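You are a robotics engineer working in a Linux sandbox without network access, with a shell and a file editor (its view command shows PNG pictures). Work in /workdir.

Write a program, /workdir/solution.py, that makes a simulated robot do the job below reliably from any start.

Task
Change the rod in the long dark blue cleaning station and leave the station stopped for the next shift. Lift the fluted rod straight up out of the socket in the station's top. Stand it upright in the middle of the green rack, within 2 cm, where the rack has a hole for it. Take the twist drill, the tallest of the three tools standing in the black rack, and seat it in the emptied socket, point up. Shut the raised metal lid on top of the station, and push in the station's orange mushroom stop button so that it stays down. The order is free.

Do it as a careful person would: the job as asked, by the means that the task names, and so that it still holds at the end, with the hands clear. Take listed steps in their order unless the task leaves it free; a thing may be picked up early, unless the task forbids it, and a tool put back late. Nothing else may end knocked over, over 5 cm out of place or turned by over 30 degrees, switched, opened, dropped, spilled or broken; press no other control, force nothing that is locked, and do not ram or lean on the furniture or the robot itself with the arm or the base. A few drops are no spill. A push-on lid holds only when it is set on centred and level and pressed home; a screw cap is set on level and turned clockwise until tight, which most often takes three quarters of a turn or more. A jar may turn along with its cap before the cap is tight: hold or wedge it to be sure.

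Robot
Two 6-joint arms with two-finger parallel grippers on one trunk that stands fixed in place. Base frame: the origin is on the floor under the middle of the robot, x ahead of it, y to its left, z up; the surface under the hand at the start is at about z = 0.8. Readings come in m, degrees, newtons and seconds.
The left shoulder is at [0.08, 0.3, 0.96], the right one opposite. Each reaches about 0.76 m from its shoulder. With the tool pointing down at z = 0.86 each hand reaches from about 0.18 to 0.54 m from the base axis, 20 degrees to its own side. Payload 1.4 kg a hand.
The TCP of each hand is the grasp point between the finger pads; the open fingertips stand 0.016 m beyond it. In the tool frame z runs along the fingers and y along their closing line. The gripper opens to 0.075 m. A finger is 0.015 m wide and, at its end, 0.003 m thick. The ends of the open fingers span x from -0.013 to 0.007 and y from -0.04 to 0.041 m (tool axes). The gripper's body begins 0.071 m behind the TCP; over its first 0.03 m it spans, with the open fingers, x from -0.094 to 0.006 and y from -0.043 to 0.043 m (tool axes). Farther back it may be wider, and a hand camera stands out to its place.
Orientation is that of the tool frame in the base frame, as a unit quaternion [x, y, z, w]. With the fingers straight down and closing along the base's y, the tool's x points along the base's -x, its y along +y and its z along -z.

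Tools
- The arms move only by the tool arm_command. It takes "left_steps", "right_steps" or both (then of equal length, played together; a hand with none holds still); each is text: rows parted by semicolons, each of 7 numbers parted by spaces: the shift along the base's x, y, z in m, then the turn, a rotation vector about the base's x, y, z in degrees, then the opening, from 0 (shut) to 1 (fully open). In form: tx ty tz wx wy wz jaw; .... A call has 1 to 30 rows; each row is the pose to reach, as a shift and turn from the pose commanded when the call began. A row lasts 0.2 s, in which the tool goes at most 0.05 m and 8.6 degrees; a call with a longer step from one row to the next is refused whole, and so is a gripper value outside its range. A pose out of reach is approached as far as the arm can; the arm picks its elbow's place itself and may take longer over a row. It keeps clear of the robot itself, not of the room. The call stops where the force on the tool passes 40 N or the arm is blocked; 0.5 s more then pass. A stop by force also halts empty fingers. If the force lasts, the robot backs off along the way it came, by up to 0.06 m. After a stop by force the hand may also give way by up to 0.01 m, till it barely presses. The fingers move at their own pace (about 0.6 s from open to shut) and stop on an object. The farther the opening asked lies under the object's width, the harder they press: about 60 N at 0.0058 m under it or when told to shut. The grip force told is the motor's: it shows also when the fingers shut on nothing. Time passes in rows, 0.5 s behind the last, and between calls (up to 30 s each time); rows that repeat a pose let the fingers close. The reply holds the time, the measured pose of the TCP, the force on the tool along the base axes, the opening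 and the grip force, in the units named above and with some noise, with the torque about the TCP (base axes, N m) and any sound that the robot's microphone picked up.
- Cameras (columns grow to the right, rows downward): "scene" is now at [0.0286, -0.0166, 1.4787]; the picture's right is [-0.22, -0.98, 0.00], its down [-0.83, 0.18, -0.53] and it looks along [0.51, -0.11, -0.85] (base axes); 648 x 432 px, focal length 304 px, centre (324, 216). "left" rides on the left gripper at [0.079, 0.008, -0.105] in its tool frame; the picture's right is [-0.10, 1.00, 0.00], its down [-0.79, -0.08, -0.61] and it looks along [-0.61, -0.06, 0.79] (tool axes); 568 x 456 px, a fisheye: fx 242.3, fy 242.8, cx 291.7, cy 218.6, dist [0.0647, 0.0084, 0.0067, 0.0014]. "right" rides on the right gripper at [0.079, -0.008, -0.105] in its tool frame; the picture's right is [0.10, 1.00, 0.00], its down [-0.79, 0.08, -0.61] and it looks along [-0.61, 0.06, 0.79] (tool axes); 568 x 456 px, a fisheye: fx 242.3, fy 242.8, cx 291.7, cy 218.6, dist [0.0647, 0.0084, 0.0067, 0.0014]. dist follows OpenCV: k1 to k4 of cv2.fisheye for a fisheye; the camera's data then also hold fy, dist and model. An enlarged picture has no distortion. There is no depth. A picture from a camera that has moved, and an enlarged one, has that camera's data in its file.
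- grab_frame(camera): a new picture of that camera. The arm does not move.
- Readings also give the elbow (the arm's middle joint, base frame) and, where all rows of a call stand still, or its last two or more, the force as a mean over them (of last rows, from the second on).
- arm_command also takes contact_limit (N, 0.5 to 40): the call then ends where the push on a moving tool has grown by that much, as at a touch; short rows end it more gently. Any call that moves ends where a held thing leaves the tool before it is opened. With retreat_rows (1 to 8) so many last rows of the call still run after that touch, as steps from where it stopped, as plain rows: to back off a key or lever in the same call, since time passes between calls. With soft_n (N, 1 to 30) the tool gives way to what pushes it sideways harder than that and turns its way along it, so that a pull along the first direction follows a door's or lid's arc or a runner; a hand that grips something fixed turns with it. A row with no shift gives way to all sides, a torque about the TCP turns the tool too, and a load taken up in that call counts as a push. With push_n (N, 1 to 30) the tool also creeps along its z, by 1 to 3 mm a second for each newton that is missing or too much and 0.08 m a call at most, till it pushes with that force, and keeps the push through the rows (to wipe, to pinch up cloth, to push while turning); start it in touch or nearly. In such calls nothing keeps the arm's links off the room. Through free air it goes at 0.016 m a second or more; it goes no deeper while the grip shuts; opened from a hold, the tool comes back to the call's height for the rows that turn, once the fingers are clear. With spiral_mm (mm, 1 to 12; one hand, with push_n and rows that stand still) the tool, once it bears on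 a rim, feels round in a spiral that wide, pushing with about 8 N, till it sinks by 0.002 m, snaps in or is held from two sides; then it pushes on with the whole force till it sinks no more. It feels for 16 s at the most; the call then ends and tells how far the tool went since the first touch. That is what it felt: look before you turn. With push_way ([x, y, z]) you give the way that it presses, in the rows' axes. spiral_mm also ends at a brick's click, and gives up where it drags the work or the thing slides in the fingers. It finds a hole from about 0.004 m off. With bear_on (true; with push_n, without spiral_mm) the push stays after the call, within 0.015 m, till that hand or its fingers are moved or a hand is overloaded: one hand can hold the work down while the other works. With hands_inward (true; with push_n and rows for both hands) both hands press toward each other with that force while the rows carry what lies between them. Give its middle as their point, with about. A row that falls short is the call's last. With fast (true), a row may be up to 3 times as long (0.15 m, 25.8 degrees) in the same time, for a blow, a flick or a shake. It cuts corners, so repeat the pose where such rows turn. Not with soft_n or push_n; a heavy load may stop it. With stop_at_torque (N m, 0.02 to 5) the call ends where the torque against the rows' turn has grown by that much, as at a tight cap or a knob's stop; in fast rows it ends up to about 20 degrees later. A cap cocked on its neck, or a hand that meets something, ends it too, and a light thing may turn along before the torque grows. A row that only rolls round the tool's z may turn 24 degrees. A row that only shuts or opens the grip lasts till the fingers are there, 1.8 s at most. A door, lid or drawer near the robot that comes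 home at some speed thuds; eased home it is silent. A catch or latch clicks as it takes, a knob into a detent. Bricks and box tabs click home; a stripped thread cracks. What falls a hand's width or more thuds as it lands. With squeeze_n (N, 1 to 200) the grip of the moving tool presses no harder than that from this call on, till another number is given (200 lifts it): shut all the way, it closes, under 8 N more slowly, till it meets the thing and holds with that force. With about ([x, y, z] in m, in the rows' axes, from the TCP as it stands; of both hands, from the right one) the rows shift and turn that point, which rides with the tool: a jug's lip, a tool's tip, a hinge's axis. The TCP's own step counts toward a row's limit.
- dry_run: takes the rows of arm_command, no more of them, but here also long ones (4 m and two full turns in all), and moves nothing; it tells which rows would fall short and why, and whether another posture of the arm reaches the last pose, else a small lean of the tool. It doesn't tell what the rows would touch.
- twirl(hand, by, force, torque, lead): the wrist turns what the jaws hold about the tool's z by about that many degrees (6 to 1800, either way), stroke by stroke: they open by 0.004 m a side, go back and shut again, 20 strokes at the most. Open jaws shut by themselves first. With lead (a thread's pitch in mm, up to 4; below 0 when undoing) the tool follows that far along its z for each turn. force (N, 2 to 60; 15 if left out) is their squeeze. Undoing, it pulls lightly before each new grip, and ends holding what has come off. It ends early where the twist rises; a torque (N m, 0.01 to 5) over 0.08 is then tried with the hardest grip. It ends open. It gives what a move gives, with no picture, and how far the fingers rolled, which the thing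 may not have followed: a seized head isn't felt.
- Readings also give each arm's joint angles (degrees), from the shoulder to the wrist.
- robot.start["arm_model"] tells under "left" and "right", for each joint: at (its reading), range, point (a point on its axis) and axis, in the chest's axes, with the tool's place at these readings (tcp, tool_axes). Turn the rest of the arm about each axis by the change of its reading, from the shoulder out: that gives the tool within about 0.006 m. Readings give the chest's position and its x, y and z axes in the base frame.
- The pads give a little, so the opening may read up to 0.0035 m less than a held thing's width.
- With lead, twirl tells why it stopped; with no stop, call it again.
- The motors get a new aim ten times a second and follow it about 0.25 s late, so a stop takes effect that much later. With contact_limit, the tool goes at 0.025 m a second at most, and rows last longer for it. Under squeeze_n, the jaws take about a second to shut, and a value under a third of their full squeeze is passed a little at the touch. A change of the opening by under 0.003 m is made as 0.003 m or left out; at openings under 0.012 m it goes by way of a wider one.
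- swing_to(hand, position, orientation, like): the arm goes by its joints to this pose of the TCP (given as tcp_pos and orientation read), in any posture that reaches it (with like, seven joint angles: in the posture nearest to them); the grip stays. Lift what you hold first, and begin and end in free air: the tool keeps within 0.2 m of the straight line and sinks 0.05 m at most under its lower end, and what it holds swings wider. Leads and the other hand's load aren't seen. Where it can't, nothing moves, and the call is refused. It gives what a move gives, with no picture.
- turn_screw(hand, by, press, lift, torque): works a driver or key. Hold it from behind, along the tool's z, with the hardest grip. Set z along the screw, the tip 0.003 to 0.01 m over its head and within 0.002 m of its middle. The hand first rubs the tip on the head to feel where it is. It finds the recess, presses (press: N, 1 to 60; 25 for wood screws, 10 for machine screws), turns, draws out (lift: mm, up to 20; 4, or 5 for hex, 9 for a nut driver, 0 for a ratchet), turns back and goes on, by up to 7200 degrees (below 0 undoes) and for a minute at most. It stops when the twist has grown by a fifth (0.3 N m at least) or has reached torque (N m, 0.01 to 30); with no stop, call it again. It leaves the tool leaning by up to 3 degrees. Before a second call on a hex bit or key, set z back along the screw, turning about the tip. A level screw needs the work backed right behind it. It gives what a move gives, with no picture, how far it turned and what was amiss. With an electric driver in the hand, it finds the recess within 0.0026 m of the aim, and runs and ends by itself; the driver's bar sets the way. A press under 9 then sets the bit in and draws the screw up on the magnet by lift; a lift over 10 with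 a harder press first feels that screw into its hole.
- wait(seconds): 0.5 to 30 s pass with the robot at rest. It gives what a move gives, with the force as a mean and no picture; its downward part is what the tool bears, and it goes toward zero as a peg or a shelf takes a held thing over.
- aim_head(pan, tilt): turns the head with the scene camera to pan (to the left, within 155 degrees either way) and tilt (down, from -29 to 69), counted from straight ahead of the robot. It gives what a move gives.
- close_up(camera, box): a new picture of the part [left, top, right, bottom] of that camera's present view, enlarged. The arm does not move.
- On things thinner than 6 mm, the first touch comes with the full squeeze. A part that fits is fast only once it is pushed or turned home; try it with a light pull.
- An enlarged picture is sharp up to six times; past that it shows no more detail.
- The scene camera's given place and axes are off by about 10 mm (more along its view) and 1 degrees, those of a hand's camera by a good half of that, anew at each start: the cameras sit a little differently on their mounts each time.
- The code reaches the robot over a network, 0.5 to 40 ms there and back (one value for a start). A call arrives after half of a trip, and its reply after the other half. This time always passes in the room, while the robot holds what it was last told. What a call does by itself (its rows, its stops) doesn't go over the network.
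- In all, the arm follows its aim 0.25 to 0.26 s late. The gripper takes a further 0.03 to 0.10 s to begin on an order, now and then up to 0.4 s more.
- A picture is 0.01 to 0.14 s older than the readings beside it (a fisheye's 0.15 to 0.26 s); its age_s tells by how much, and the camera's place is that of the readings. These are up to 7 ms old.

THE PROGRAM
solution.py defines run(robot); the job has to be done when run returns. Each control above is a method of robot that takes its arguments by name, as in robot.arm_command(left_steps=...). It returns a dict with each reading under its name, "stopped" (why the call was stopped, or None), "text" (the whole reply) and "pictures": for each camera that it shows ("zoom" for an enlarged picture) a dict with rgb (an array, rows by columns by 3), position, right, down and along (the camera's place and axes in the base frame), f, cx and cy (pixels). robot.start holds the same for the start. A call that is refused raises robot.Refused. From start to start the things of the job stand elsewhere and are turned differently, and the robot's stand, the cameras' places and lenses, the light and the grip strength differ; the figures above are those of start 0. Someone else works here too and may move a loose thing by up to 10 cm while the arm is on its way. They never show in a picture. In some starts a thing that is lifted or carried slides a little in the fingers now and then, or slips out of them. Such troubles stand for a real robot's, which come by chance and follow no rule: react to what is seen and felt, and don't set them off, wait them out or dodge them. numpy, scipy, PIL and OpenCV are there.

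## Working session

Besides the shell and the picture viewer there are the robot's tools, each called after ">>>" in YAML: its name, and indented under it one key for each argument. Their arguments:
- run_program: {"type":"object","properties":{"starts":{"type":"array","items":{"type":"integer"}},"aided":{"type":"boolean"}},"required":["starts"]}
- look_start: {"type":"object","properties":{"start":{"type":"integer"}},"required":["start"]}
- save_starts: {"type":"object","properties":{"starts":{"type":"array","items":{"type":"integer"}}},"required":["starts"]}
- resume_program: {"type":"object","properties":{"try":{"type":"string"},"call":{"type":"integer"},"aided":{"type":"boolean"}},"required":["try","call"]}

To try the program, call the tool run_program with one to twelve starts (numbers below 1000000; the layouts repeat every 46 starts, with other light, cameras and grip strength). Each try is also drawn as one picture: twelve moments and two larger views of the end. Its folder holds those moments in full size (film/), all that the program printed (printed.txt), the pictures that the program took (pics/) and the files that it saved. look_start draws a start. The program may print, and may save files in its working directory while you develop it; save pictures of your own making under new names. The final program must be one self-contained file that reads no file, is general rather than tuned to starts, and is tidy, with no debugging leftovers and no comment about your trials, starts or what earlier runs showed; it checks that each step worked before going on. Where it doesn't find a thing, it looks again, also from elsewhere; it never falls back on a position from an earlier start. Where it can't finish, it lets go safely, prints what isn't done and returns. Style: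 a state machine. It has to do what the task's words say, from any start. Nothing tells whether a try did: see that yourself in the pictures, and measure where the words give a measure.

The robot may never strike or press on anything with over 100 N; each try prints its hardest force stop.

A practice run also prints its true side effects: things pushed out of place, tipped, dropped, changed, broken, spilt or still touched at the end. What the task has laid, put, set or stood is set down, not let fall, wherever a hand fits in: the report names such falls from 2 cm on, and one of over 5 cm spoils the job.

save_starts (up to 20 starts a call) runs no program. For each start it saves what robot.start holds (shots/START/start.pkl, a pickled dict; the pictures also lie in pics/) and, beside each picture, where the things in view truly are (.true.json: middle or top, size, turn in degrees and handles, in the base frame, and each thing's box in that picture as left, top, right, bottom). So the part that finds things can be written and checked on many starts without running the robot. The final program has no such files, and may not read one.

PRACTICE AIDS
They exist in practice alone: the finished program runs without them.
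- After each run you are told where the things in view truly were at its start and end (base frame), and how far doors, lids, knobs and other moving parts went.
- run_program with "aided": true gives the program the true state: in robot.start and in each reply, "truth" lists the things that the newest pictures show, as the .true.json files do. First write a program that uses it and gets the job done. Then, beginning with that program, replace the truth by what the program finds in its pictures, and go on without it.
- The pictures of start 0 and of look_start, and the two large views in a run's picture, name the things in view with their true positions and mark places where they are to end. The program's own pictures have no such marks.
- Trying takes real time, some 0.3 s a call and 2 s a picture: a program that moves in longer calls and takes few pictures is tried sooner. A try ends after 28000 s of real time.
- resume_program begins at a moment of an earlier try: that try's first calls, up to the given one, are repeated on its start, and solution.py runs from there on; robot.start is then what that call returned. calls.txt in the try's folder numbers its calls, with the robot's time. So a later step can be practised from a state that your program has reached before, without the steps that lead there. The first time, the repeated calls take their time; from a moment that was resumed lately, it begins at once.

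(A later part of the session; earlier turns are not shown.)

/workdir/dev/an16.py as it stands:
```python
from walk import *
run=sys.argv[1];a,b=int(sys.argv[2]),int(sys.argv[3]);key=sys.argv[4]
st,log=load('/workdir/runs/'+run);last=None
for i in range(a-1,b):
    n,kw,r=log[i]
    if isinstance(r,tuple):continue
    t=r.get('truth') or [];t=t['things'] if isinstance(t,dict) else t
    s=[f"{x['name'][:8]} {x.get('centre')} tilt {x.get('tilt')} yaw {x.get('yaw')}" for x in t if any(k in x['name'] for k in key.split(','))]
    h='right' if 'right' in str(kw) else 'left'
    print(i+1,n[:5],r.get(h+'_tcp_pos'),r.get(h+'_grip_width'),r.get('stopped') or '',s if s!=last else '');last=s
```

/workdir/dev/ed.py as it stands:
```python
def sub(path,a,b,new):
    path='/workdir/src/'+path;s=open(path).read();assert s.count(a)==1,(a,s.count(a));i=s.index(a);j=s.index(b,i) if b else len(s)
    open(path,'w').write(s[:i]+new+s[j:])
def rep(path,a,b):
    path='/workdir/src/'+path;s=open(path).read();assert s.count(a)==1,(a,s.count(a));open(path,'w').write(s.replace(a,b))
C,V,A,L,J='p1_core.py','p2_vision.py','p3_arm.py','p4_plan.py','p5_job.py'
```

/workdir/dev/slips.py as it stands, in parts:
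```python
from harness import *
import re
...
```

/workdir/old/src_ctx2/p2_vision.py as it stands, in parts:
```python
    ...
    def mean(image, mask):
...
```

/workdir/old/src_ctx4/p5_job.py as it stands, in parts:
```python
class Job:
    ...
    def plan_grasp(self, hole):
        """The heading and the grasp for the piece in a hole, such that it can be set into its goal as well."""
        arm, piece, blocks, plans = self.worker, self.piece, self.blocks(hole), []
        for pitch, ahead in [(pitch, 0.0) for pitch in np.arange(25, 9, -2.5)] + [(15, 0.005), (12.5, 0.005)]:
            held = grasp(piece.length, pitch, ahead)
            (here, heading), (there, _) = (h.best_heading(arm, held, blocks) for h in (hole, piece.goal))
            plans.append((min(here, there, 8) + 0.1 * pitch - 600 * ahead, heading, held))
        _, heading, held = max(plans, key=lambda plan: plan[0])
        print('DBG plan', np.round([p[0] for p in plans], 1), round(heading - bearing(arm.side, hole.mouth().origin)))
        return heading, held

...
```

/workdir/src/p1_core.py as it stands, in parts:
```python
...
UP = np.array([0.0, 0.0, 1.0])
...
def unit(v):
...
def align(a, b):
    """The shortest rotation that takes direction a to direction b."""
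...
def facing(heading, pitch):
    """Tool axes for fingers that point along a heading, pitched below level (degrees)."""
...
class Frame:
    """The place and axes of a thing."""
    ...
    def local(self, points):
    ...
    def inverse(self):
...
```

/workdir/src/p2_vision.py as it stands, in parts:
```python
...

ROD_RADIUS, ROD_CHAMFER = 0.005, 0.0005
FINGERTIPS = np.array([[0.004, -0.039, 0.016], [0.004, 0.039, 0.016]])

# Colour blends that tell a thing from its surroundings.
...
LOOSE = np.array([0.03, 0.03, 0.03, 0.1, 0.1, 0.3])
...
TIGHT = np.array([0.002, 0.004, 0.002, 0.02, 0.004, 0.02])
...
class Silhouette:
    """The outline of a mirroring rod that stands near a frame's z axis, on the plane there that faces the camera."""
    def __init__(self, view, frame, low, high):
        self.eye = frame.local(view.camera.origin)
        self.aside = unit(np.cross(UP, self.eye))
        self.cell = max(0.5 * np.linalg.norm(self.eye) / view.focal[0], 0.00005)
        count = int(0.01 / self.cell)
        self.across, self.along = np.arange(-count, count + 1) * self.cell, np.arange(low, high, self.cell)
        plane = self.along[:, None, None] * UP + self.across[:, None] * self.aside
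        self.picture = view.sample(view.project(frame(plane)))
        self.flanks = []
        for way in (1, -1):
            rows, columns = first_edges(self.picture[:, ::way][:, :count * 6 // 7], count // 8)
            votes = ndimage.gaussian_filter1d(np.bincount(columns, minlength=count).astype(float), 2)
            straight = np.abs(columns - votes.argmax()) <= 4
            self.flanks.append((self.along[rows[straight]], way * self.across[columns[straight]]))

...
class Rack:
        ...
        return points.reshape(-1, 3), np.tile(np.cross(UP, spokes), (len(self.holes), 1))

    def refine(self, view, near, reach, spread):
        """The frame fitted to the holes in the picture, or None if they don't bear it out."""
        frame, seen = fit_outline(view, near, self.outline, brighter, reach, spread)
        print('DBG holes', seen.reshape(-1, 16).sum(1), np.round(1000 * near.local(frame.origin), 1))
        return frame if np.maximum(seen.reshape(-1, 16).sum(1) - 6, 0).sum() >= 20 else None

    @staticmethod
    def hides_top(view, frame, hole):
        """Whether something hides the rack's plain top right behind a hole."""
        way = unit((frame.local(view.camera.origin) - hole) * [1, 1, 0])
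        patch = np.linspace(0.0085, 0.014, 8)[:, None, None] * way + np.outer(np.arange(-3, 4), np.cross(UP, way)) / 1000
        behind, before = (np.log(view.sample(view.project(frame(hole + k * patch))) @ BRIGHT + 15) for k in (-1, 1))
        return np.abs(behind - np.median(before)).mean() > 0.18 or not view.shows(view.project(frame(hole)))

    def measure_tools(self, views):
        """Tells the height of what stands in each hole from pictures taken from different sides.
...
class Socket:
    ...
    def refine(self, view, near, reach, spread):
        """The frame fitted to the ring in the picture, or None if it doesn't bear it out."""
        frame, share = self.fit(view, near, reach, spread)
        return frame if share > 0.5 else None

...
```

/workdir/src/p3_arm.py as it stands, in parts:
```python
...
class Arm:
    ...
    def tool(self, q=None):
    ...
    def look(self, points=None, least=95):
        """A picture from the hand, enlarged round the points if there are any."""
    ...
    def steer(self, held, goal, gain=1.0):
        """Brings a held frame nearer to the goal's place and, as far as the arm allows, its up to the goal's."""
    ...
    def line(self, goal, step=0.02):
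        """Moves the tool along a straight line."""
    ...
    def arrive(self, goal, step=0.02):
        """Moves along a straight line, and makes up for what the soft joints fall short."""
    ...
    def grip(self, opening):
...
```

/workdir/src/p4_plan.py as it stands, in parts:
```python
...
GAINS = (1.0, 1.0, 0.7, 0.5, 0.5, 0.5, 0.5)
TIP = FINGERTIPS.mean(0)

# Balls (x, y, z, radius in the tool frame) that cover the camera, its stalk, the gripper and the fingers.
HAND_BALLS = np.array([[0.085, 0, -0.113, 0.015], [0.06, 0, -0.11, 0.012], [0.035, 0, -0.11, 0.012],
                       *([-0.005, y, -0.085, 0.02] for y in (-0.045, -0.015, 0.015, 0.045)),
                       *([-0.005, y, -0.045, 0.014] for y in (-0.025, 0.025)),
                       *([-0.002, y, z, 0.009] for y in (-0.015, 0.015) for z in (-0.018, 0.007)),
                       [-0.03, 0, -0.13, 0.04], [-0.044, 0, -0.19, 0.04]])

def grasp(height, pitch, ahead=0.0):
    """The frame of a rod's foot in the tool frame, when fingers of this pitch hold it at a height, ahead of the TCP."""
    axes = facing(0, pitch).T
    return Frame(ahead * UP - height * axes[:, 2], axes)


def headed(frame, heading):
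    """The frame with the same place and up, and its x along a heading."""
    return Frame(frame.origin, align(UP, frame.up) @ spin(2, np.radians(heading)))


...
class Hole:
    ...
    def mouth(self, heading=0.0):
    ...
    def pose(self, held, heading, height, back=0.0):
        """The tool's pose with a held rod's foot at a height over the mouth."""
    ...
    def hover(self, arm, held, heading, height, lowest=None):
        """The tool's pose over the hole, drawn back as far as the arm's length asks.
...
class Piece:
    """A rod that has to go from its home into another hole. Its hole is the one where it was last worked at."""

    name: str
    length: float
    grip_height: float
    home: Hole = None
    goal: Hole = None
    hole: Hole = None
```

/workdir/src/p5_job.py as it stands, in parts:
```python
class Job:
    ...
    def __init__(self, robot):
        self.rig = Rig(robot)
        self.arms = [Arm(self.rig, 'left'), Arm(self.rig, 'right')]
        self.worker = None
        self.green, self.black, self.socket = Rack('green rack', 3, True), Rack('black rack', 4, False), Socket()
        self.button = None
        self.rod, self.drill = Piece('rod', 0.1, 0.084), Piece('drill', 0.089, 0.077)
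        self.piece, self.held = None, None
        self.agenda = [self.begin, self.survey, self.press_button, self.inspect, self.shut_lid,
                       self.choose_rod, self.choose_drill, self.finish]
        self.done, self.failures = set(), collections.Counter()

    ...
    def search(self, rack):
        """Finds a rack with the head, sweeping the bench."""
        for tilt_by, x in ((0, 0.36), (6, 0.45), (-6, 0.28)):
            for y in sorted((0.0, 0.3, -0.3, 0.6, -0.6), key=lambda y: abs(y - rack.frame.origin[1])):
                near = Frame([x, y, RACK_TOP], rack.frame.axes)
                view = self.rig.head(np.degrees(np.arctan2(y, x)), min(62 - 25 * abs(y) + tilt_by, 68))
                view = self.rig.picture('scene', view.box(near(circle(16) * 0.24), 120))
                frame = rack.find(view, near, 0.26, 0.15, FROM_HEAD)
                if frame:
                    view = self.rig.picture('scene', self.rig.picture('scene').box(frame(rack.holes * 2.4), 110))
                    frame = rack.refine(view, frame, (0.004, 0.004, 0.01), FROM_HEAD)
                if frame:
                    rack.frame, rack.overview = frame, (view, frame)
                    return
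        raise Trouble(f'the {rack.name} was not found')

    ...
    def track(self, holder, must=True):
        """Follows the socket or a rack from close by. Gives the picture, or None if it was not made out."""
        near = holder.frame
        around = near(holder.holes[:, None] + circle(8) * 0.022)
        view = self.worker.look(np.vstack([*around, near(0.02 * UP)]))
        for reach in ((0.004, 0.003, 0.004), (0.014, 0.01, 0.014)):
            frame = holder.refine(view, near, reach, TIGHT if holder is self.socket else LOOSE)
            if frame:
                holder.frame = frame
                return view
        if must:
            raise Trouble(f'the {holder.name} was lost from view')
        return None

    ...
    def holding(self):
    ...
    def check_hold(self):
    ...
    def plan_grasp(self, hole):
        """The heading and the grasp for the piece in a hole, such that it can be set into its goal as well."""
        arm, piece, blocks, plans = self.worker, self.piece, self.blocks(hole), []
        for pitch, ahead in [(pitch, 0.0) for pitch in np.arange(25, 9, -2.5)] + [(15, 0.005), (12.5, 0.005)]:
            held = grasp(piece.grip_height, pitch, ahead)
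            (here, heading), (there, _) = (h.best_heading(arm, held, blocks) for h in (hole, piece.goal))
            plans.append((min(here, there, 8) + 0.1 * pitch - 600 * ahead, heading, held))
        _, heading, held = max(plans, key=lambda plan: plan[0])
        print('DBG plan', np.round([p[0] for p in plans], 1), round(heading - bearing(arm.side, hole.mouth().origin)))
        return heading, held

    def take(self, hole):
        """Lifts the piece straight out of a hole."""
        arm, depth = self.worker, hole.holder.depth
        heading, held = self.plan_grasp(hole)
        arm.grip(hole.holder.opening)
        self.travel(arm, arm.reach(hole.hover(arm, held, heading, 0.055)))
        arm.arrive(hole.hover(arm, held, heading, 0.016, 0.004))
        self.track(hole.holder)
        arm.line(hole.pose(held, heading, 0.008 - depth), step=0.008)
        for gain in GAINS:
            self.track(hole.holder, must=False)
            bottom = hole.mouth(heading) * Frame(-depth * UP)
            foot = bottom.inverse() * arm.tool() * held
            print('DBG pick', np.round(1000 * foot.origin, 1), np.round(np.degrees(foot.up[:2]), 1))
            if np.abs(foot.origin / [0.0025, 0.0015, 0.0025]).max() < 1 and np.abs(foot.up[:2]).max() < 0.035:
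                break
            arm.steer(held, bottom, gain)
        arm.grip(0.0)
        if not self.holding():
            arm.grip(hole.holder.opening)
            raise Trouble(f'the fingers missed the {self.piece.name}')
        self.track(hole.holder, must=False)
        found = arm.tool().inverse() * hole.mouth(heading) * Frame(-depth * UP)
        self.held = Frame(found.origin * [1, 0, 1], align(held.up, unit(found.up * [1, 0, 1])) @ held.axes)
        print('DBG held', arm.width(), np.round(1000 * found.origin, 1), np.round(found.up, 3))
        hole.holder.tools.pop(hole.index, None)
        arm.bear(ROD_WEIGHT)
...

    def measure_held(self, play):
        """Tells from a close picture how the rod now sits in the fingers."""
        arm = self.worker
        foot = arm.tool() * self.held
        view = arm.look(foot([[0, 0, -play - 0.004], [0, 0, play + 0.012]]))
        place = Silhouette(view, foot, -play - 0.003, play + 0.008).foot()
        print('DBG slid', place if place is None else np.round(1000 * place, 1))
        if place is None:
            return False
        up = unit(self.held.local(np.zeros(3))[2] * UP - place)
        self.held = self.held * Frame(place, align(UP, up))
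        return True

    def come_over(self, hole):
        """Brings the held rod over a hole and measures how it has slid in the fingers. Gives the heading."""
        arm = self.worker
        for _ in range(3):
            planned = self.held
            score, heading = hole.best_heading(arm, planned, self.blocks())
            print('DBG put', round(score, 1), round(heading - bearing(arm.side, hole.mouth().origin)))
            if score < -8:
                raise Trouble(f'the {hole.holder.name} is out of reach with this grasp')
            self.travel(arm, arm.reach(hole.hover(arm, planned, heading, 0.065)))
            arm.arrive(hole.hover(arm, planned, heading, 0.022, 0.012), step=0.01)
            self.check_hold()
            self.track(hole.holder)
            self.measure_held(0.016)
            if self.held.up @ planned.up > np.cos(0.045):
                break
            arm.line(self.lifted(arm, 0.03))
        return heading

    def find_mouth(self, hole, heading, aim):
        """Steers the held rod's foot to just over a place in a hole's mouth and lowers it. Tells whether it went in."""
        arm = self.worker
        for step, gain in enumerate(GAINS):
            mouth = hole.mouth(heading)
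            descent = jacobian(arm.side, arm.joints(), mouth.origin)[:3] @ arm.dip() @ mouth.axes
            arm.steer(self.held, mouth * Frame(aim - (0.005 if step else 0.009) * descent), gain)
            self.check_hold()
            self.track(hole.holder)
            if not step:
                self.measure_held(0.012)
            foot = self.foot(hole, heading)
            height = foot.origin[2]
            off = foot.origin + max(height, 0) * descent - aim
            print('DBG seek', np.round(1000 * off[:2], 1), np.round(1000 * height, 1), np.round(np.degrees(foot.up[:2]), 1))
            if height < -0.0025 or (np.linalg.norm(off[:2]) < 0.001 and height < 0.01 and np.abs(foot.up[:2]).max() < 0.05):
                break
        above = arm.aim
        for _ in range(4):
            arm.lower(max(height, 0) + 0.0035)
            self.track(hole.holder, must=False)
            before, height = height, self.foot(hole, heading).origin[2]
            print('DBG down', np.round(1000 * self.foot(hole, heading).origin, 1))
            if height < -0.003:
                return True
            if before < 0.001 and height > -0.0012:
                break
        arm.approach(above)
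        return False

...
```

```bash
cd /workdir/dev; python3 an16.py 026_start21 80 112 fluted | grep -v close | cut -c1-150; grep -E "^(8[0-9]|9[0-9]|10[0-9]|11[0-9]) " ../runs/026_start21/dbg.txt | grep -vE "holes|ring" | cut -c1-120; python3 an16.py 026_start17 120 128 drill | cut -c1-150;  python3 an16.py 023_start27 90 95 fluted | cut -c1-150; python3 an16.py 026_start11 144 156 drill | grep -v close| cut -c1-150; python3 an16.py 026_start23 86 92 fluted | cut -c1-150
```

```text
81 arm_c [0.7664, 0.2619, 0.9223] 0.0083  ['fluted b [0.743, 0.261, 0.906] tilt 0 yaw 0.0']
82 arm_c [0.7678, 0.2619, 0.9236] 0.0083  ['fluted b [0.742, 0.261, 0.906] tilt 0 yaw 0.0']
83 arm_c [0.7693, 0.2617, 0.9264] 0.0083  ['fluted b [0.742, 0.261, 0.909] tilt 1 yaw 0.0']
84 arm_c [0.7715, 0.2615, 0.9332] 0.0083  ['fluted b [0.742, 0.261, 0.914] tilt 0 yaw 0.0']
85 arm_c [0.77, 0.2618, 0.9388] 0.0083  ['fluted b [0.736, 0.261, 0.926] tilt 1 yaw 0.0']
86 arm_c [0.7603, 0.2633, 0.9684] 0.0083  ['fluted b [0.72, 0.264, 0.945] tilt 0 yaw 0.0']
87 arm_c [0.7493, 0.2621, 0.9785] 0.0083  ['fluted b [0.712, 0.265, 0.946] tilt 3 yaw 1.0']
88 arm_c [0.4193, 0.2783, 0.981] 0.0083  ['fluted b [0.372, 0.279, 0.943] tilt 44 yaw 1.0']
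89 grab_ None None  
90 arm_c [0.3562, 0.282, 1.021] 0.0083  ['fluted b [0.328, 0.281, 1.004] tilt 39 yaw 1.0']
91 grab_ None None  
92 arm_c [0.3184, 0.2834, 1.0131] 0.0083  ['fluted b [0.292, 0.282, 0.996] tilt 33 yaw 0.0']
93 arm_c [0.1024, 0.5521, 1.0119] 0.0083  ['fluted b [0.075, 0.548, 0.992] tilt 35 yaw 84.0']
94 aim_h [0.1026, 0.5521, 1.012] 0.0083  
95 grab_ None None  
97 grab_ None None  
99 arm_c [0.322, 0.2794, 1.019] 0.0083  ['fluted b [0.296, 0.278, 1.002] tilt 32 yaw -1.0']
100 arm_c [0.3991, 0.2727, 0.9849] 0.0083  ['fluted b [0.371, 0.272, 0.968] tilt 38 yaw 0.0']
101 grab_ None None  
103 arm_c [0.3992, 0.2727, 0.9849] 0.0083  
104 arm_c [0.4698, 0.2763, 0.9597] 0.0083  ['fluted b [0.454, 0.275, 0.945] tilt 1 yaw 0.0']
105 arm_c [0.4589, 0.2765, 0.9127] 0.0083  ['fluted b [0.444, 0.275, 0.898] tilt 1 yaw 0.0']
108 arm_c [0.4715, 0.2765, 0.9071] 0.0083  ['fluted b [0.456, 0.275, 0.893] tilt 1 yaw 0.0']
111 arm_c [0.4709, 0.2764, 0.8974] 0.0083  ['fluted b [0.455, 0.275, 0.883] tilt 1 yaw 0.0']
80 DBG held 0.0083 [81.   0.4 28.4] [-0.94  -0.001 -0.341]
81 DBG lift [  1.8  -0.4 -18.6]
82 DBG lift [  2.8  -0.3 -17.3]
83 DBG lift [  4.1  -0.4 -14.5]
84 DBG lift [ 6.2 -0.5 -7.7]
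85 DBG lift [ 3.5 -0.3 -2.3]
86 DBG lift [-6.2  1.2 27.2]
87 DBG state set_piece
102 DBG sighted green rack [31.  6. -1.]
103 DBG put 11.0 0
107 DBG foot 1.0 0.88 [0.6433 0.9967]
107 DBG slid [ 2.2  0.9 -0.3]
110 DBG foot 1.0 0.88 [0.6506 1.008 ]
110 DBG slid [ 0.4 -0.2  0.4]
110 DBG seek [-0.  -0.2] 8.4 [-0.9 -0.1]
112 DBG down [ 0.4 -0.2 -1.3]
114 DBG down [ 0.6 -0.2 -3.5]
114 DBG seat [ 0.6 -0.2 -3.5]
115 DBG seat [ 0.6  0.2 -8.9]
116 DBG seat [  0.4   0.1 -14.2]
117 DBG seat [  0.4  -0.2 -19.2]
118 DBG seat [  0.4  -0.3 -23.7]
119 DBG seat [  0.6  -0.1 -26.6]
120 close None None  ['carbide  [0.336, -0.119, 0.852] tilt 0 yaw 141.0']
121 arm_c [0.3414, -0.1263, 0.8887] 0.0082  ['carbide  [0.336, -0.119, 0.853] tilt 0 yaw 141.0']
122 close None None  
123 arm_c [0.3423, -0.1269, 0.8895] 0.0082  ['carbide  [0.337, -0.12, 0.853] tilt 0 yaw 141.0']
124 arm_c [0.3417, -0.1264, 0.9036] 0.0082  ['carbide  [0.336, -0.119, 0.866] tilt 0 yaw 141.0']
125 arm_c [0.3415, -0.1257, 0.9163] 0.0082  ['carbide  [0.336, -0.119, 0.879] tilt 1 yaw 141.0']
126 arm_c [0.3421, -0.1256, 0.922] 0.0082  ['carbide  [0.336, -0.119, 0.885] tilt 1 yaw 141.0']
127 arm_c [0.3431, -0.1267, 0.9842] 0.0 stopped in row 4 (left hand): the held thing left the tool; the commanded pose is now the measured one ['carbi
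128 arm_c [0.3117, -0.0845, 0.9992] 0.0  
90 arm_c [0.7481, 0.0644, 0.9497] 0.0083  ['fluted b [0.742, 0.061, 0.906] tilt 0 yaw 0.0']
91 close None None  
92 arm_c [0.7482, 0.0642, 0.9502] 0.0083  ['fluted b [0.743, 0.061, 0.906] tilt 0 yaw 0.0']
93 arm_c [0.7479, 0.0638, 0.96] 0.0083  ['fluted b [0.742, 0.061, 0.914] tilt 0 yaw 0.0']
94 arm_c [0.7491, 0.0628, 0.9851] 0.0 stopped in row 4 (left hand): the held thing left the tool; the commanded pose is now the measured one ['fluted 
144 arm_c [0.4623, -0.1777, 0.8818] 0.0088  ['carbide  [0.451, -0.184, 0.853] tilt 1 yaw 141.0']
146 arm_c [0.4624, -0.1778, 0.8821] 0.0088  
147 arm_c [0.4622, -0.1769, 0.897] 0.0088  ['carbide  [0.451, -0.184, 0.867] tilt 0 yaw 141.0']
148 arm_c [0.4623, -0.1766, 0.9081] 0.0088  ['carbide  [0.451, -0.183, 0.877] tilt 0 yaw 141.0']
149 arm_c [0.4615, -0.1769, 0.9165] 0.0088  ['carbide  [0.45, -0.183, 0.886] tilt 0 yaw 141.0']
150 arm_c [0.4742, -0.1695, 0.9691] 0.0088  ['carbide  [0.461, -0.177, 0.938] tilt 1 yaw 141.0']
151 arm_c [0.4742, -0.1695, 0.9692] 0.0088  ['carbide  [0.461, -0.177, 0.939] tilt 1 yaw 141.0']
152 arm_c [0.6578, 0.1352, 1.0078] 0.0088  ['carbide  [0.639, 0.132, 0.984] tilt 20 yaw -166.0']
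155 arm_c [0.6578, 0.1352, 1.0076] 0.0088  
156 arm_c [0.5811, -0.0029, 1.004] 0.0 stopped in row 7 (left hand): the held thing left the tool; the commanded pose is now the measured one ['carbid
86 arm_c [0.7468, 0.2104, 0.9443] 0.0088  ['fluted b [0.742, 0.21, 0.906] tilt 0 yaw 0.0']
87 close None None  
88 arm_c [0.7472, 0.2105, 0.945] 0.0088  ['fluted b [0.743, 0.21, 0.906] tilt 0 yaw 0.0']
89 arm_c [0.7487, 0.2107, 0.9612] 0.008  ['fluted b [0.743, 0.211, 0.906] tilt 0 yaw 1.0']
90 arm_c [0.7486, 0.2109, 0.9722] 0.008  ['fluted b [0.742, 0.211, 0.918] tilt 0 yaw 1.0']
91 arm_c [0.7441, 0.2089, 1.0367] 0.0 stopped in row 4 (left hand): the held thing left the tool; the commanded pose is now the measured one ['fluted 
92 arm_c [0.6406, 0.2594, 1.0129] 0.0  ['fluted b [0.816, 0.292, 0.879] tilt 90 yaw -107.0']Traceback (most recent call last):
  File "/workdir/dev/an16.py", line 5, in <module>
    n,kw,r=log[i]
           ~~~^^^
IndexError: list index out of range
```

```bash
cd /workdir/dev; mkdir -p ../old/src_ctx5; cp ../src/*.py ../old/src_ctx5/; python3 - <<'E'
from ed import *
# grazing views
sub(V,"        print('DBG holes'","    @staticmethod\n    def hides_top",'''        counts = seen.reshape(-1, 16).sum(1) * (unit(near.local(view.camera.origin) - self.holes)[:, 2] > GRAZING)
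        print('DBG holes', counts, np.round(1000 * near.local(frame.origin), 1))
        return frame if np.maximum(counts - 6, 0).sum() >= 20 else None

''')
rep(V,"        return frame if share > 0.5 else None","        return frame if share > 0.5 and unit(near.local(view.camera.origin))[2] > GRAZING else None")
rep(V,"ROD_RADIUS, ROD_CHAMFER = 0.005, 0.0005\n","ROD_RADIUS, ROD_CHAMFER = 0.005, 0.0005\nGRAZING = 0.09\n")
rep(V,"count = int(0.01 / self.cell)","count = int(0.012 / self.cell)")
rep(V,"[:, :count * 6 // 7], count // 8)","[:, :count * 9 // 10], count // 10)")
sub(J,"        for reach in ((0.004, 0.003, 0.004), (0.014, 0.01, 0.014)):","            if frame:\n                holder.frame = frame\n                return view",'''        for reach in (0.004, 0.014, 0.028)[:2 + must]:
            frame = holder.refine(view, near, np.array([1, 0.7, 1]) * reach, TIGHT if holder is self.socket else LOOSE)
''')
sub(L,"def grasp(height, pitch, ahead=0.0):","def headed",'''def grasp(length, pitch, ahead):
    """The frame of a rod's foot in the tool frame, when fingers of this pitch hold it ahead of the TCP.

    They hold it as far below its top as leaves the camera, which hangs under them, room over the bench.
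    """
    axes = facing(0, pitch).T
    height = np.clip(0.0255 - HAND_BALLS[0, :3] @ axes[:, 2], 0.06, length - 0.012)
    return Frame(ahead * UP - height * axes[:, 2], axes)


''')
rep(L,"    grip_height: float\n","")
rep(J,"Piece('rod', 0.1, 0.084), Piece('drill', 0.089, 0.077)","Piece('rod', 0.1), Piece('drill', 0.089)")
rep(J,"held = grasp(piece.grip_height, pitch, ahead)","held = grasp(piece.length, pitch, ahead)")
sub(J,"        arm.arrive(hole.hover(arm, held, heading, 0.016, 0.004))","        arm.grip(0.0)\n        if not self.holding():",'''        over = max(0.016, self.piece.length - depth + 0.018 - held.local(np.zeros(3))[2])
        arm.arrive(hole.hover(arm, held, heading, over, over - 0.014))
        self.track(hole.holder)
        arm.line(hole.pose(held, heading, 0.0), step=0.008)
        arm.steer(held, hole.mouth(heading) * Frame(-0.008 * UP))
        self.track(hole.holder, must=False)
        bottom = hole.mouth(heading) * Frame(-depth * UP)
        for gain in GAINS:
            arm.steer(held, bottom, gain)
            foot = bottom.inverse() * arm.tool() * held
            print('DBG pick', np.round(1000 * foot.origin, 1), np.round(np.degrees(foot.up[:2]), 1))
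            if np.abs(foot.origin / [0.0025, 0.002, 0.003]).max() < 1 and np.abs(foot.up[:2]).max() < 0.035:
                break
''')
rep(J,"""        self.track(hole.holder, must=False)
        found = arm.tool().inverse() * hole.mouth(heading) * Frame(-depth * UP)
""","""        found = arm.tool().inverse() * bottom
""")
sub(J,"    def measure_held(self, play):","    def come_over",'''    def measure_held(self, slides):
        """Tells from a close picture how the rod now sits in the fingers, trying how far it may have slid down."""
        arm = self.worker
        foot = arm.tool() * self.held
        view = arm.look(foot(np.outer([-max(slides) - 0.012, 0.018 - min(slides)], UP)))
        for slide in slides:
            place = Silhouette(view, foot, -slide - 0.011, -slide + 0.016).foot()
            print('DBG slid', slide, place if place is None else np.round(1000 * place, 1))
            if place is not None:
                up = unit(self.held.local(np.zeros(3))[2] * UP - place)
                self.held = self.held * Frame(place, align(UP, up))
                return True
        return False

''')
rep(J,"""            arm.arrive(hole.hover(arm, planned, heading, 0.022, 0.012), step=0.01)
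            self.check_hold()
            self.track(hole.holder)
            self.measure_held(0.016)
            if self.held.up @ planned.up > np.cos(0.045):
                break
""","""            arm.line(hole.hover(arm, planned, heading, 0.04), step=0.01)
            self.measure_held(SLIDES)
            arm.arrive(hole.hover(arm, self.held, heading, 0.022, 0.012), step=0.01)
            self.check_hold()
            self.track(hole.holder)
            if self.measure_held(SLIDES) and self.held.up @ planned.up > np.cos(0.045):
                break
""")
rep(J,"""            if not step:
                self.measure_held(0.012)
""","""            if not step:
                self.measure_held(SLIDES[:2])
""")
rep(J,"            if before < 0.001 and height > -0.0012:","            if (before < 0.001 and height > -0.0012) or height > before - 0.001:")
rep(L,"TIP = FINGERTIPS.mean(0)\n","SLIDES = (0.0, 0.011, 0.022, 0.033, -0.011)\nTIP = FINGERTIPS.mean(0)\n")
E
cat feas.py | head -40; python3 - <<'E'
import sys;sys.path.insert(0,'/workdir/dev')
from walk import *
for p in np.arange(25,9,-2.5):print(p,grasp(0.1,p,0).local(np.zeros(3))[2].round(4),end='; ')
E
```

```text
from walk import *
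import builtins
P.print=lambda *a:out.append(' '.join(map(str,a)))
def job_for(s,dx=0.0):
    T={}
    for f in glob.glob(f'/workdir/shots/{s}/pics/*.true.json'):
        t=json.load(open(f));t=t['things'] if isinstance(t,dict) else t
        for x in t:T[x['name']]=x
    r=Fake();r.start=pickle.load(open(f'/workdir/shots/{s}/start.pkl','rb'));j=Job(r)
    c=np.array(T['fluted ball-nose rod']['centre']);j.socket.frame=Frame([c[0]+dx,c[1],STATION_TOP]);j.button=j.socket.frame*Frame(-BUTTON_TO_SOCKET);j.done.add('lid')
    g=T['finished rod rack'];j.green.frame=Frame([*g['centre'][:2],RACK_TOP],spin(2,np.radians(g['yaw'])));j.green.tools={GREEN_MILL:0.046}
    d=np.array(T['carbide drill']['centre']);j.black.frame=Frame([d[0],d[1]+0.019,RACK_TOP]);j.black.tools={5:0.063,2:0.046,8:0.046}
    j.worker=j.nearer(c);j.socket.tools={0:0.08};return j
GREEN_MILL=0
if __name__=='__main__':
  for s in map(int,sys.argv[2:]):
    out=[];j=job_for(s,float(sys.argv[1]));t=time.time()
    j.piece=Piece('rod',ROD_LENGTH,Hole(j.socket,0),Hole(j.green,4));j.plan_grasp(j.piece.hole)
    j.socket.tools={};j.green.tools[4]=0.074
    j.piece=Piece('drill',DRILL_LENGTH,Hole(j.black,5),Hole(j.socket,0));j.plan_grasp(j.piece.hole)
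    print(s,out[0][9:],out[1][9:],round(time.time()-t,1))
25.0 0.06; 22.5 0.0608; 20.0 0.0667; 17.5 0.0726; 15.0 0.0784; 12.5 0.084; 10.0 0.088; 
```

>>> run_program:
  starts: [11,17,23,27,16]
  aided: true

```text
start 11: the program ran to its end; ended at 208 s after 157 calls; force stops 0; side effects: none; picture: runs/027_start11/film.png
truly, at the start (base frame, m): fluted ball-nose rod middle [0.742, 0.061, 0.906], turned 0.0 degrees; finished rod rack middle [0.349, 0.056, 0.817], turned -98.0 degrees; carbide drill middle [0.45, -0.184, 0.852], turned 141.0 degrees; station rod socket top [0.742, 0.061, 0.856], turned 0.0 degrees; demagnetiser lid middle [0.764, 0.01, 0.946], turned to 105.0 degrees (shut 0.0, open 105.0); station emergency stop middle [0.696, -0.337, 0.899], slid to 0.0 (shut 0.0, open 0.006); short end mill middle [0.488, -0.184, 0.844], turned -125.0 degrees; incoming rod rack middle [0.45, -0.165, 0.817], turned 0.0 degrees; short end mill middle [0.412, -0.146, 0.844], turned 47.0 degrees; grey rod tray middle [0.535, -0.32, 0.808], turned 0.0 degrees; thick end mill middle [0.535, 0.283, 0.81], turned -90.0 degrees; red rod tray middle [0.535, 0.295, 0.808], turned 0.0 degrees; carbide rod blank middle [0.535, -0.358, 0.809], turned -90.0 degrees; green rod tray middle [0.535, 0.155, 0.808], turned 0.0 degrees; short end mill middle [0.306, 0.024, 0.844], turned -98.0 degrees
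truly, at the end (base frame, m): fluted ball-nose rod middle [0.349, 0.057, 0.858], turned 33.0 degrees; finished rod rack middle [0.349, 0.056, 0.817], turned -98.0 degrees; carbide drill middle [0.428, -0.164, 0.864], turned 163.0 degrees; station rod socket top [0.742, 0.061, 0.856], turned 0.0 degrees; demagnetiser lid middle [0.764, -0.073, 0.874], turned to -0.0 degrees (shut 0.0, open 105.0); station emergency stop middle [0.696, -0.337, 0.893], slid to 0.006 (shut 0.0, open 0.006)
truly, parts that move: demagnetiser lid turns from 0 (shut) to 105 (open) degrees: 105 at the start, -0 to 105 on the way, -0 at the end; station emergency stop slides from 0 (shut) to 6 (open) mm: 0 at the start, 0 to 6 on the way, 6 at the end; station power selector turns from 0 (shut) to 60 (open) degrees: 60 at the start, 60 to 60 on the way, 60 at the end; gauge lifting lever slides from 0 (shut) to 22 (open) mm: -0 at the start, -0 to -0 on the way, -0 at the end; blow button slides from 0 (shut) to 4 (open) mm: -0 at the start, -0 to -0 on the way, -0 at the end; stop button slides from 0 (shut) to 4 (open) mm: -0 at the start, -0 to -0 on the way, -0 at the end; demag button slides from 0 (shut) to 4 (open) mm: -0 at the start, -0 to -0 on the way, -0 at the end; reset button slides from 0 (shut) to 4 (open) mm: -0 at the start, -0 to -0 on the way, -0 at the end
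take_piece: the left arm was stopped: stopped in row 4 (left hand): the held thing left the tool; the commanded pose is now the measured one
The drill does not stand in the black rack.
Not done: the drill is not in the socket.

start 17: the program ran to its end; ended at 293 s after 247 calls; force stops 0; side effects: none; picture: runs/027_start17/film.png
truly, at the start (base frame, m): fluted ball-nose rod middle [0.742, 0.061, 0.906], turned 0.0 degrees; finished rod rack middle [0.379, 0.089, 0.817], turned 91.0 degrees; carbide drill middle [0.336, -0.119, 0.852], turned 141.0 degrees; station rod socket top [0.742, 0.061, 0.856], turned 0.0 degrees; demagnetiser lid middle [0.764, 0.01, 0.946], turned to 105.0 degrees (shut 0.0, open 105.0); station emergency stop middle [0.696, -0.337, 0.899], slid to 0.0 (shut 0.0, open 0.006); thick end mill middle [0.421, 0.348, 0.81], turned -90.0 degrees; red rod tray middle [0.421, 0.36, 0.808], turned 0.0 degrees; green rod tray middle [0.421, 0.22, 0.808], turned 0.0 degrees; grey rod tray middle [0.535, -0.32, 0.808], turned 0.0 degrees; carbide rod blank middle [0.535, -0.358, 0.809], turned -90.0 degrees; short end mill middle [0.416, 0.128, 0.844], turned 91.0 degrees; short end mill middle [0.374, -0.119, 0.844], turned -125.0 degrees; incoming rod rack middle [0.336, -0.1, 0.817], turned 0.0 degrees; short end mill middle [0.298, -0.081, 0.844], turned 47.0 degrees
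truly, at the end (base frame, m): fluted ball-nose rod middle [0.378, 0.09, 0.858], turned -15.0 degrees; finished rod rack middle [0.379, 0.089, 0.817], turned 91.0 degrees; carbide drill middle [0.742, 0.061, 0.901], turned -169.0 degrees; station rod socket top [0.742, 0.061, 0.856], turned 0.0 degrees; demagnetiser lid middle [0.764, -0.073, 0.874], turned to -0.0 degrees (shut 0.0, open 105.0); station emergency stop middle [0.696, -0.337, 0.893], slid to 0.006 (shut 0.0, open 0.006); red rod tray middle [0.421, 0.36, 0.808], turned 0.0 degrees; thick end mill middle [0.421, 0.348, 0.81], turned -90.0 degrees
truly, parts that move: demagnetiser lid turns from 0 (shut) to 105 (open) degrees: 105 at the start, -0 to 105 on the way, -0 at the end; station emergency stop slides from 0 (shut) to 6 (open) mm: 0 at the start, 0 to 6 on the way, 6 at the end; blow button slides from 0 (shut) to 4 (open) mm: -0 at the start, -0 to -0 on the way, -0 at the end; station power selector turns from 0 (shut) to 60 (open) degrees: 60 at the start, 60 to 60 on the way, 60 at the end; gauge lifting lever slides from 0 (shut) to 22 (open) mm: -0 at the start, -0 to -0 on the way, -0 at the end; stop button slides from 0 (shut) to 4 (open) mm: -0 at the start, -0 to -0 on the way, -0 at the end; demag button slides from 0 (shut) to 4 (open) mm: -0 at the start, -0 to -0 on the way, -0 at the end; reset button slides from 0 (shut) to 4 (open) mm: -0 at the start, -0 to -0 on the way, -0 at the end
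set_piece: the hole of the socket was not found

start 23: the program ran to its end; ended at 289 s after 251 calls; force stops 0; side effects: task rod tipped; task rod was dropped, not set down; fluted ball-nose rod was let fall 5 cm into its place; picture: runs/027_start23/film.png
truly, at the start (base frame, m): fluted ball-nose rod middle [0.742, 0.211, 0.906], turned 0.0 degrees; finished rod rack middle [0.326, 0.225, 0.817], turned -104.0 degrees; carbide drill middle [0.287, 0.031, 0.852], turned 141.0 degrees; station rod socket top [0.742, 0.211, 0.856], turned 0.0 degrees; demagnetiser lid middle [0.764, 0.16, 0.946], turned to 105.0 degrees (shut 0.0, open 105.0); station emergency stop middle [0.696, -0.187, 0.899], slid to 0.0 (shut 0.0, open 0.006); green rod tray middle [0.372, 0.37, 0.808], turned 0.0 degrees; short end mill middle [0.28, 0.197, 0.844], turned -104.0 degrees; carbide rod blank middle [0.535, -0.208, 0.809], turned -90.0 degrees; grey rod tray middle [0.535, -0.17, 0.808], turned 0.0 degrees; thick end mill middle [0.372, 0.498, 0.81], turned -90.0 degrees; red rod tray middle [0.372, 0.51, 0.808], turned 0.0 degrees; short end mill middle [0.249, 0.069, 0.844], turned 47.0 degrees; short end mill middle [0.325, 0.031, 0.844], turned -125.0 degrees; incoming rod rack middle [0.287, 0.05, 0.817], turned 0.0 degrees; blow button middle [0.761, -0.222, 0.882], slid to -0.0 (shut 0.0, open 0.004)
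truly, at the end (base frame, m): fluted ball-nose rod middle [0.333, 0.227, 0.839], turned 88.0 degrees; finished rod rack middle [0.326, 0.225, 0.817], turned -104.0 degrees; carbide drill middle [0.742, 0.211, 0.901], turned -174.0 degrees; station rod socket top [0.742, 0.211, 0.856], turned 0.0 degrees; demagnetiser lid middle [0.764, 0.077, 0.874], turned to -0.0 degrees (shut 0.0, open 105.0); station emergency stop middle [0.696, -0.187, 0.899], slid to 0.0 (shut 0.0, open 0.006); thick end mill middle [0.372, 0.498, 0.81], turned -90.0 degrees; red rod tray middle [0.372, 0.51, 0.808], turned 0.0 degrees; green rod tray middle [0.372, 0.37, 0.808], turned 0.0 degrees; tube cap middle [0.5, -0.715, 0.901], turned 0.0 degrees; packing tube middle [0.5, -0.715, 0.85], turned 0.0 degrees; short end mill middle [0.28, 0.197, 0.844], turned -104.0 degrees
truly, parts that move: demagnetiser lid turns from 0 (shut) to 105 (open) degrees: 105 at the start, -0 to 105 on the way, -0 at the end; station emergency stop slides from 0 (shut) to 6 (open) mm: 0 at the start, 0 to 0 on the way, 0 at the end; blow button slides from 0 (shut) to 4 (open) mm: -0 at the start, -0 to -0 on the way, -0 at the end; gauge lifting lever slides from 0 (shut) to 22 (open) mm: -0 at the start, -0 to -0 on the way, -0 at the end; station power selector turns from 0 (shut) to 60 (open) degrees: 60 at the start, 60 to 60 on the way, 60 at the end; demag button slides from 0 (shut) to 4 (open) mm: -0 at the start, -0 to -0 on the way, -0 at the end; reset button slides from 0 (shut) to 4 (open) mm: -0 at the start, -0 to -0 on the way, -0 at the end; stop button slides from 0 (shut) to 4 (open) mm: -0 at the start, -0 to -0 on the way, -0 at the end
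press_button: a part of the station is not where it was expected
press_button: a part of the station is not where it was expected
press_button: a part of the station is not where it was expected
press_button: a part of the station is not where it was expected
The rod does not stand in the green rack.
Not done: the stop button is not pressed.
Not done: the rod is not in the green rack.

start 27: the program ran to its end; ended at 200 s after 144 calls; force stops 0; side effects: none; picture: runs/027_start27/film.png
truly, at the start (base frame, m): fluted ball-nose rod middle [0.742, 0.061, 0.906], turned 0.0 degrees; finished rod rack middle [0.29, 0.073, 0.817], turned -78.0 degrees; carbide drill middle [0.259, -0.119, 0.852], turned 141.0 degrees; station rod socket top [0.742, 0.061, 0.856], turned 0.0 degrees; demagnetiser lid middle [0.764, 0.01, 0.946], turned to 105.0 degrees (shut 0.0, open 105.0); station emergency stop middle [0.696, -0.337, 0.899], slid to 0.0 (shut 0.0, open 0.006); thick end mill middle [0.344, 0.348, 0.81], turned -90.0 degrees; red rod tray middle [0.344, 0.36, 0.808], turned 0.0 degrees; green rod tray middle [0.344, 0.22, 0.808], turned 0.0 degrees; grey rod tray middle [0.535, -0.32, 0.808], turned 0.0 degrees; carbide rod blank middle [0.535, -0.358, 0.809], turned -90.0 degrees; short end mill middle [0.297, -0.119, 0.844], turned -125.0 degrees; incoming rod rack middle [0.259, -0.1, 0.817], turned 0.0 degrees; short end mill middle [0.221, -0.081, 0.844], turned 47.0 degrees; short end mill middle [0.261, 0.028, 0.844], turned -78.0 degrees
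truly, at the end (base frame, m): fluted ball-nose rod middle [0.289, 0.073, 0.858], turned -41.0 degrees; finished rod rack middle [0.29, 0.073, 0.817], turned -78.0 degrees; carbide drill middle [0.759, 0.093, 0.879], turned 108.0 degrees; station rod socket top [0.742, 0.061, 0.856], turned 0.0 degrees; demagnetiser lid middle [0.764, -0.073, 0.874], turned to -0.0 degrees (shut 0.0, open 105.0); station emergency stop middle [0.696, -0.337, 0.893], slid to 0.006 (shut 0.0, open 0.006); red rod tray middle [0.344, 0.36, 0.808], turned 0.0 degrees; thick end mill middle [0.344, 0.348, 0.81], turned -90.0 degrees
truly, parts that move: demagnetiser lid turns from 0 (shut) to 105 (open) degrees: 105 at the start, -0 to 105 on the way, -0 at the end; station emergency stop slides from 0 (shut) to 6 (open) mm: 0 at the start, 0 to 6 on the way, 6 at the end; station power selector turns from 0 (shut) to 60 (open) degrees: 60 at the start, 60 to 60 on the way, 60 at the end; gauge lifting lever slides from 0 (shut) to 22 (open) mm: -0 at the start, -0 to -0 on the way, -0 at the end; blow button slides from 0 (shut) to 4 (open) mm: -0 at the start, -0 to -0 on the way, -0 at the end; stop button slides from 0 (shut) to 4 (open) mm: -0 at the start, -0 to -0 on the way, -0 at the end; demag button slides from 0 (shut) to 4 (open) mm: -0 at the start, -0 to -0 on the way, -0 at the end; reset button slides from 0 (shut) to 4 (open) mm: -0 at the start, -0 to -0 on the way, -0 at the end
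set_piece: the left arm was stopped: stopped in row 30 (left hand): the held thing left the tool; the commanded pose is now the measured one
The drill does not stand in the socket.
Not done: the drill is not in the socket.

start 16: the program ran to its end; ended at 269 s after 206 calls; force stops 0; side effects: task rod tipped; task rod was dropped, not set down; fluted ball-nose rod was let fall 14 cm into its place; picture: runs/027_start16/film.png
truly, at the start (base frame, m): fluted ball-nose rod middle [0.742, 0.061, 0.906], turned 0.0 degrees; finished rod rack middle [0.26, 0.119, 0.817], turned -156.0 degrees; carbide drill middle [0.362, -0.119, 0.852], turned 141.0 degrees; station rod socket top [0.742, 0.061, 0.856], turned 0.0 degrees; demagnetiser lid middle [0.764, 0.01, 0.946], turned to 105.0 degrees (shut 0.0, open 105.0); station emergency stop middle [0.696, -0.337, 0.899], slid to 0.0 (shut 0.0, open 0.006); thick end mill middle [0.447, 0.348, 0.81], turned -90.0 degrees; red rod tray middle [0.447, 0.36, 0.808], turned 0.0 degrees; green rod tray middle [0.447, 0.22, 0.808], turned 0.0 degrees; grey rod tray middle [0.535, -0.32, 0.808], turned 0.0 degrees; carbide rod blank middle [0.535, -0.358, 0.809], turned -90.0 degrees; short end mill middle [0.4, -0.119, 0.844], turned -125.0 degrees; incoming rod rack middle [0.362, -0.1, 0.817], turned 0.0 degrees; short end mill middle [0.324, -0.081, 0.844], turned 47.0 degrees; short end mill middle [0.21, 0.138, 0.844], turned -156.0 degrees
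truly, at the end (base frame, m): fluted ball-nose rod middle [0.354, -0.088, 0.839], turned 34.0 degrees; finished rod rack middle [0.26, 0.119, 0.817], turned -156.0 degrees; carbide drill middle [0.742, 0.061, 0.901], turned -170.0 degrees; station rod socket top [0.742, 0.061, 0.856], turned 0.0 degrees; demagnetiser lid middle [0.764, -0.073, 0.874], turned to -0.0 degrees (shut 0.0, open 105.0); station emergency stop middle [0.696, -0.337, 0.893], slid to 0.006 (shut 0.0, open 0.006)
truly, parts that move: demagnetiser lid turns from 0 (shut) to 105 (open) degrees: 105 at the start, -0 to 105 on the way, -0 at the end; station emergency stop slides from 0 (shut) to 6 (open) mm: 0 at the start, 0 to 6 on the way, 6 at the end; station power selector turns from 0 (shut) to 60 (open) degrees: 60 at the start, 60 to 60 on the way, 60 at the end; gauge lifting lever slides from 0 (shut) to 22 (open) mm: -0 at the start, -0 to -0 on the way, -0 at the end; blow button slides from 0 (shut) to 4 (open) mm: -0 at the start, -0 to -0 on the way, -0 at the end; stop button slides from 0 (shut) to 4 (open) mm: -0 at the start, -0 to -0 on the way, -0 at the end; demag button slides from 0 (shut) to 4 (open) mm: -0 at the start, -0 to -0 on the way, -0 at the end; reset button slides from 0 (shut) to 4 (open) mm: -0 at the start, -0 to -0 on the way, -0 at the end
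set_piece: the left arm cannot reach [0.266 0.119 0.927]
set_piece: the green rack is out of reach with this grasp
put_back: the socket is out of reach with this grasp
set_piece: the green rack is out of reach with this grasp
set_piece: the green rack is out of reach with this grasp
put_back: the socket is out of reach with this grasp
set_piece: the green rack is out of reach with this grasp
set_piece: the green rack is out of reach with this grasp
put_back: the socket is out of reach with this grasp
Not done: the rod is not in the green rack.
```

```bash
cd /workdir/dev; python3 slips.py '027*'; f(){ grep -E "pick|held|lift|stands|seek|down|seat|pushed|slid|put|piece|plan" ../runs/$1/dbg.txt | cut -c1-100 | sed 's/DBG //' ; }; f 027_start11 | tail -14; python3 an16.py 027_start11 128 142 drill | grep -v close | cut -c1-140;  echo; f 027_start16 | head -40
```

```text
027_start11 140 stopped in row 4 (le
    135 181.4 5 rows, to [0. 0. 0.] tcp [0.462, -0.1794, 0.8851] w 0.0085 F [-2.8, 1.1, 1.5] 57.5 []
    136 182.5 3 rows, to [ 3. -3. 11.] tcp [0.4624, -0.1796, 0.8854] w 0.0085 F [-2.1, 1.8, 1.5] 58.3 []
    137 184.1 5 rows, to [ 1. -1. 31.] tcp [0.4626, -0.1788, 0.8991] w 0.0085 F [-0.9, 0.8, -3.2] 58.1 []
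    138 185.6 5 rows, to [-0.  0. 12.] tcp [0.4626, -0.1788, 0.9104] w 0.0085 F [-0.1, -1.9, -4.3] 57.3 []
    139 186.9 4 rows, to [-0.  0.  9.] tcp [0.4624, -0.1784, 0.9197] w 0.0085 F [0.4, 0.5, -3.7] 57.9 []
    140 188.7 4 rows, to [-4.  0. 51.] tcp [0.4628, -0.1787, 0.9786] w 0.0 F [0.5, 0.5, -0.2] 40.2 []
027_start27 137 stopped in row 30 (l
    132 175.3 4 rows, to [ 0. -1. 23.] tcp [0.2604, -0.1229, 0.8957] w 0.0083 F [-0.3, 0.8, -3.5] 53.7 []
    133 176.7 4 rows, to [-0.  1. 12.] tcp [0.2605, -0.1223, 0.9078] w 0.0083 F [-0.4, -0.4, -2.3] 53.7 []
    134 177.8 3 rows, to [-0.  0.  7.] tcp [0.2603, -0.1224, 0.9161] w 0.0083 F [0.3, 0.6, -3.8] 54.0 []
    135 179.1 4 rows, to [-0.  4. 52.] tcp [0.2608, -0.1194, 0.9677] w 0.0083 F [0.4, 0.3, -3.6] 53.8 []
    136 179.9 1 rows, to [0. 0. 0.] tcp [0.2605, -0.1195, 0.9678] w 0.0083 F [0.7, 0.1, -3.4] 54.1 []
    137 186.7 30 rows, to [461. 199.  31.] tcp [0.7236, 0.0745, 1.018] w 0.0 F [-0.8, 0.7, 1.0] 40.6 []
138 lift [ 0.8  1.1 -0.6]
139 lift [0.7 1.  8.7]
140 take_piece: the left arm was stopped: stopped in row 4 (left hand): the held thing left the tool
140 state find_piece
144 stands [0.3824 0.1176] [np.float64(-8.8), np.float64(2.2)]
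145 stands [0.0889 0.1222] [np.float64(-5.2), np.float64(8.5)]
146 stands [0.1443 0.1649] [np.float64(-4.9), np.float64(4.5)]
147 stands [0. 0.] []
148 stands [0.0612 0.2959] [np.float64(-4.8), np.float64(10.8)]
149 stands [0.1089 0.1188] [np.float64(-5.2), np.float64(5.1)]
150 stands [0.1031 0.134 ] [np.float64(-5.4), np.float64(5.4)]
151 stands [0.13 0.2 ] [np.float64(-4.3), np.float64(11.3)]
152 stands [0.1122 0.0918] [np.float64(-4.7), np.float64(3.8)]
153 stands [0.1047 0.1047] [np.float64(-4.5), np.float64(5.0)]
128 arm_c [0.4601, -0.1775, 0.9619] 0.0304  ['carbide  [0.45, -0.184, 0.852] tilt 0 yaw 141.0']
129 arm_c [0.4608, -0.177, 0.9226] 0.0304  
131 arm_c [0.4611, -0.1777, 0.9064] 0.0304  
132 arm_c [0.4616, -0.1778, 0.8994] 0.0304  
134 arm_c [0.4617, -0.179, 0.8841] 0.0304  
135 arm_c [0.462, -0.1794, 0.8851] 0.0085  ['carbide  [0.45, -0.184, 0.853] tilt 0 yaw 141.0']
136 arm_c [0.4624, -0.1796, 0.8854] 0.0085  ['carbide  [0.451, -0.184, 0.853] tilt 0 yaw 141.0']
137 arm_c [0.4626, -0.1788, 0.8991] 0.0085  ['carbide  [0.451, -0.184, 0.866] tilt 0 yaw 141.0']
138 arm_c [0.4626, -0.1788, 0.9104] 0.0085  ['carbide  [0.451, -0.184, 0.877] tilt 0 yaw 141.0']
139 arm_c [0.4624, -0.1784, 0.9197] 0.0085  ['carbide  [0.45, -0.183, 0.886] tilt 0 yaw 141.0']
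140 arm_c [0.4628, -0.1787, 0.9786] 0.0 stopped in row 4 (left hand): the held thing left the tool; the commanded pose is now the measured o
141 arm_c [0.4326, -0.1449, 0.9909] 0.0  
142 grab_ None None  

63 state take_piece
63 plan [-8.1 -0.7  4.1  3.8  3.4  3.1  1.2  1.8  1.2] 0
71 pick [-0.6  1.4 -1.8] [1.4 0.1]
72 held 0.0085 [59.3 -0.9 22.4] [-0.929 -0.001 -0.371]
73 lift [  0.1   0.8 -18.3]
74 lift [ -0.    0.4 -13.7]
75 lift [-0.1  0.3 -1.2]
76 lift [-1.8  0.8  9.7]
77 state set_piece
81 put 1.7 -30
84 slid 0.0 [-38.2   3.2   9. ]
84 set_piece: the left arm cannot reach [0.266 0.119 0.927]
84 state set_piece
88 put -99.0 41
88 set_piece: the green rack is out of reach with this grasp
88 state put_back
92 put -15.8 0
92 put_back: the socket is out of reach with this grasp
92 state set_piece
96 put -99.0 41
96 set_piece: the green rack is out of reach with this grasp
96 state set_piece
100 put -99.0 41
100 set_piece: the green rack is out of reach with this grasp
100 state put_back
104 put -15.8 0
104 put_back: the socket is out of reach with this grasp
104 state set_piece
108 put -99.0 41
108 set_piece: the green rack is out of reach with this grasp
108 state set_piece
112 put -99.0 41
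112 set_piece: the green rack is out of reach with this grasp
112 state put_back
116 put -15.8 0
116 put_back: the socket is out of reach with this grasp
119 state take_piece
119 plan [-8.9 -1.5  4.3  4.6  3.2 -3.  -9.1  1.5 -4.9] -15
127 pick [-1.3 -0.7  0.7] [1.4 0.9]
128 held 0.0085 [69.6  0.6 23.2] [-0.946 -0.016 -0.323]
```

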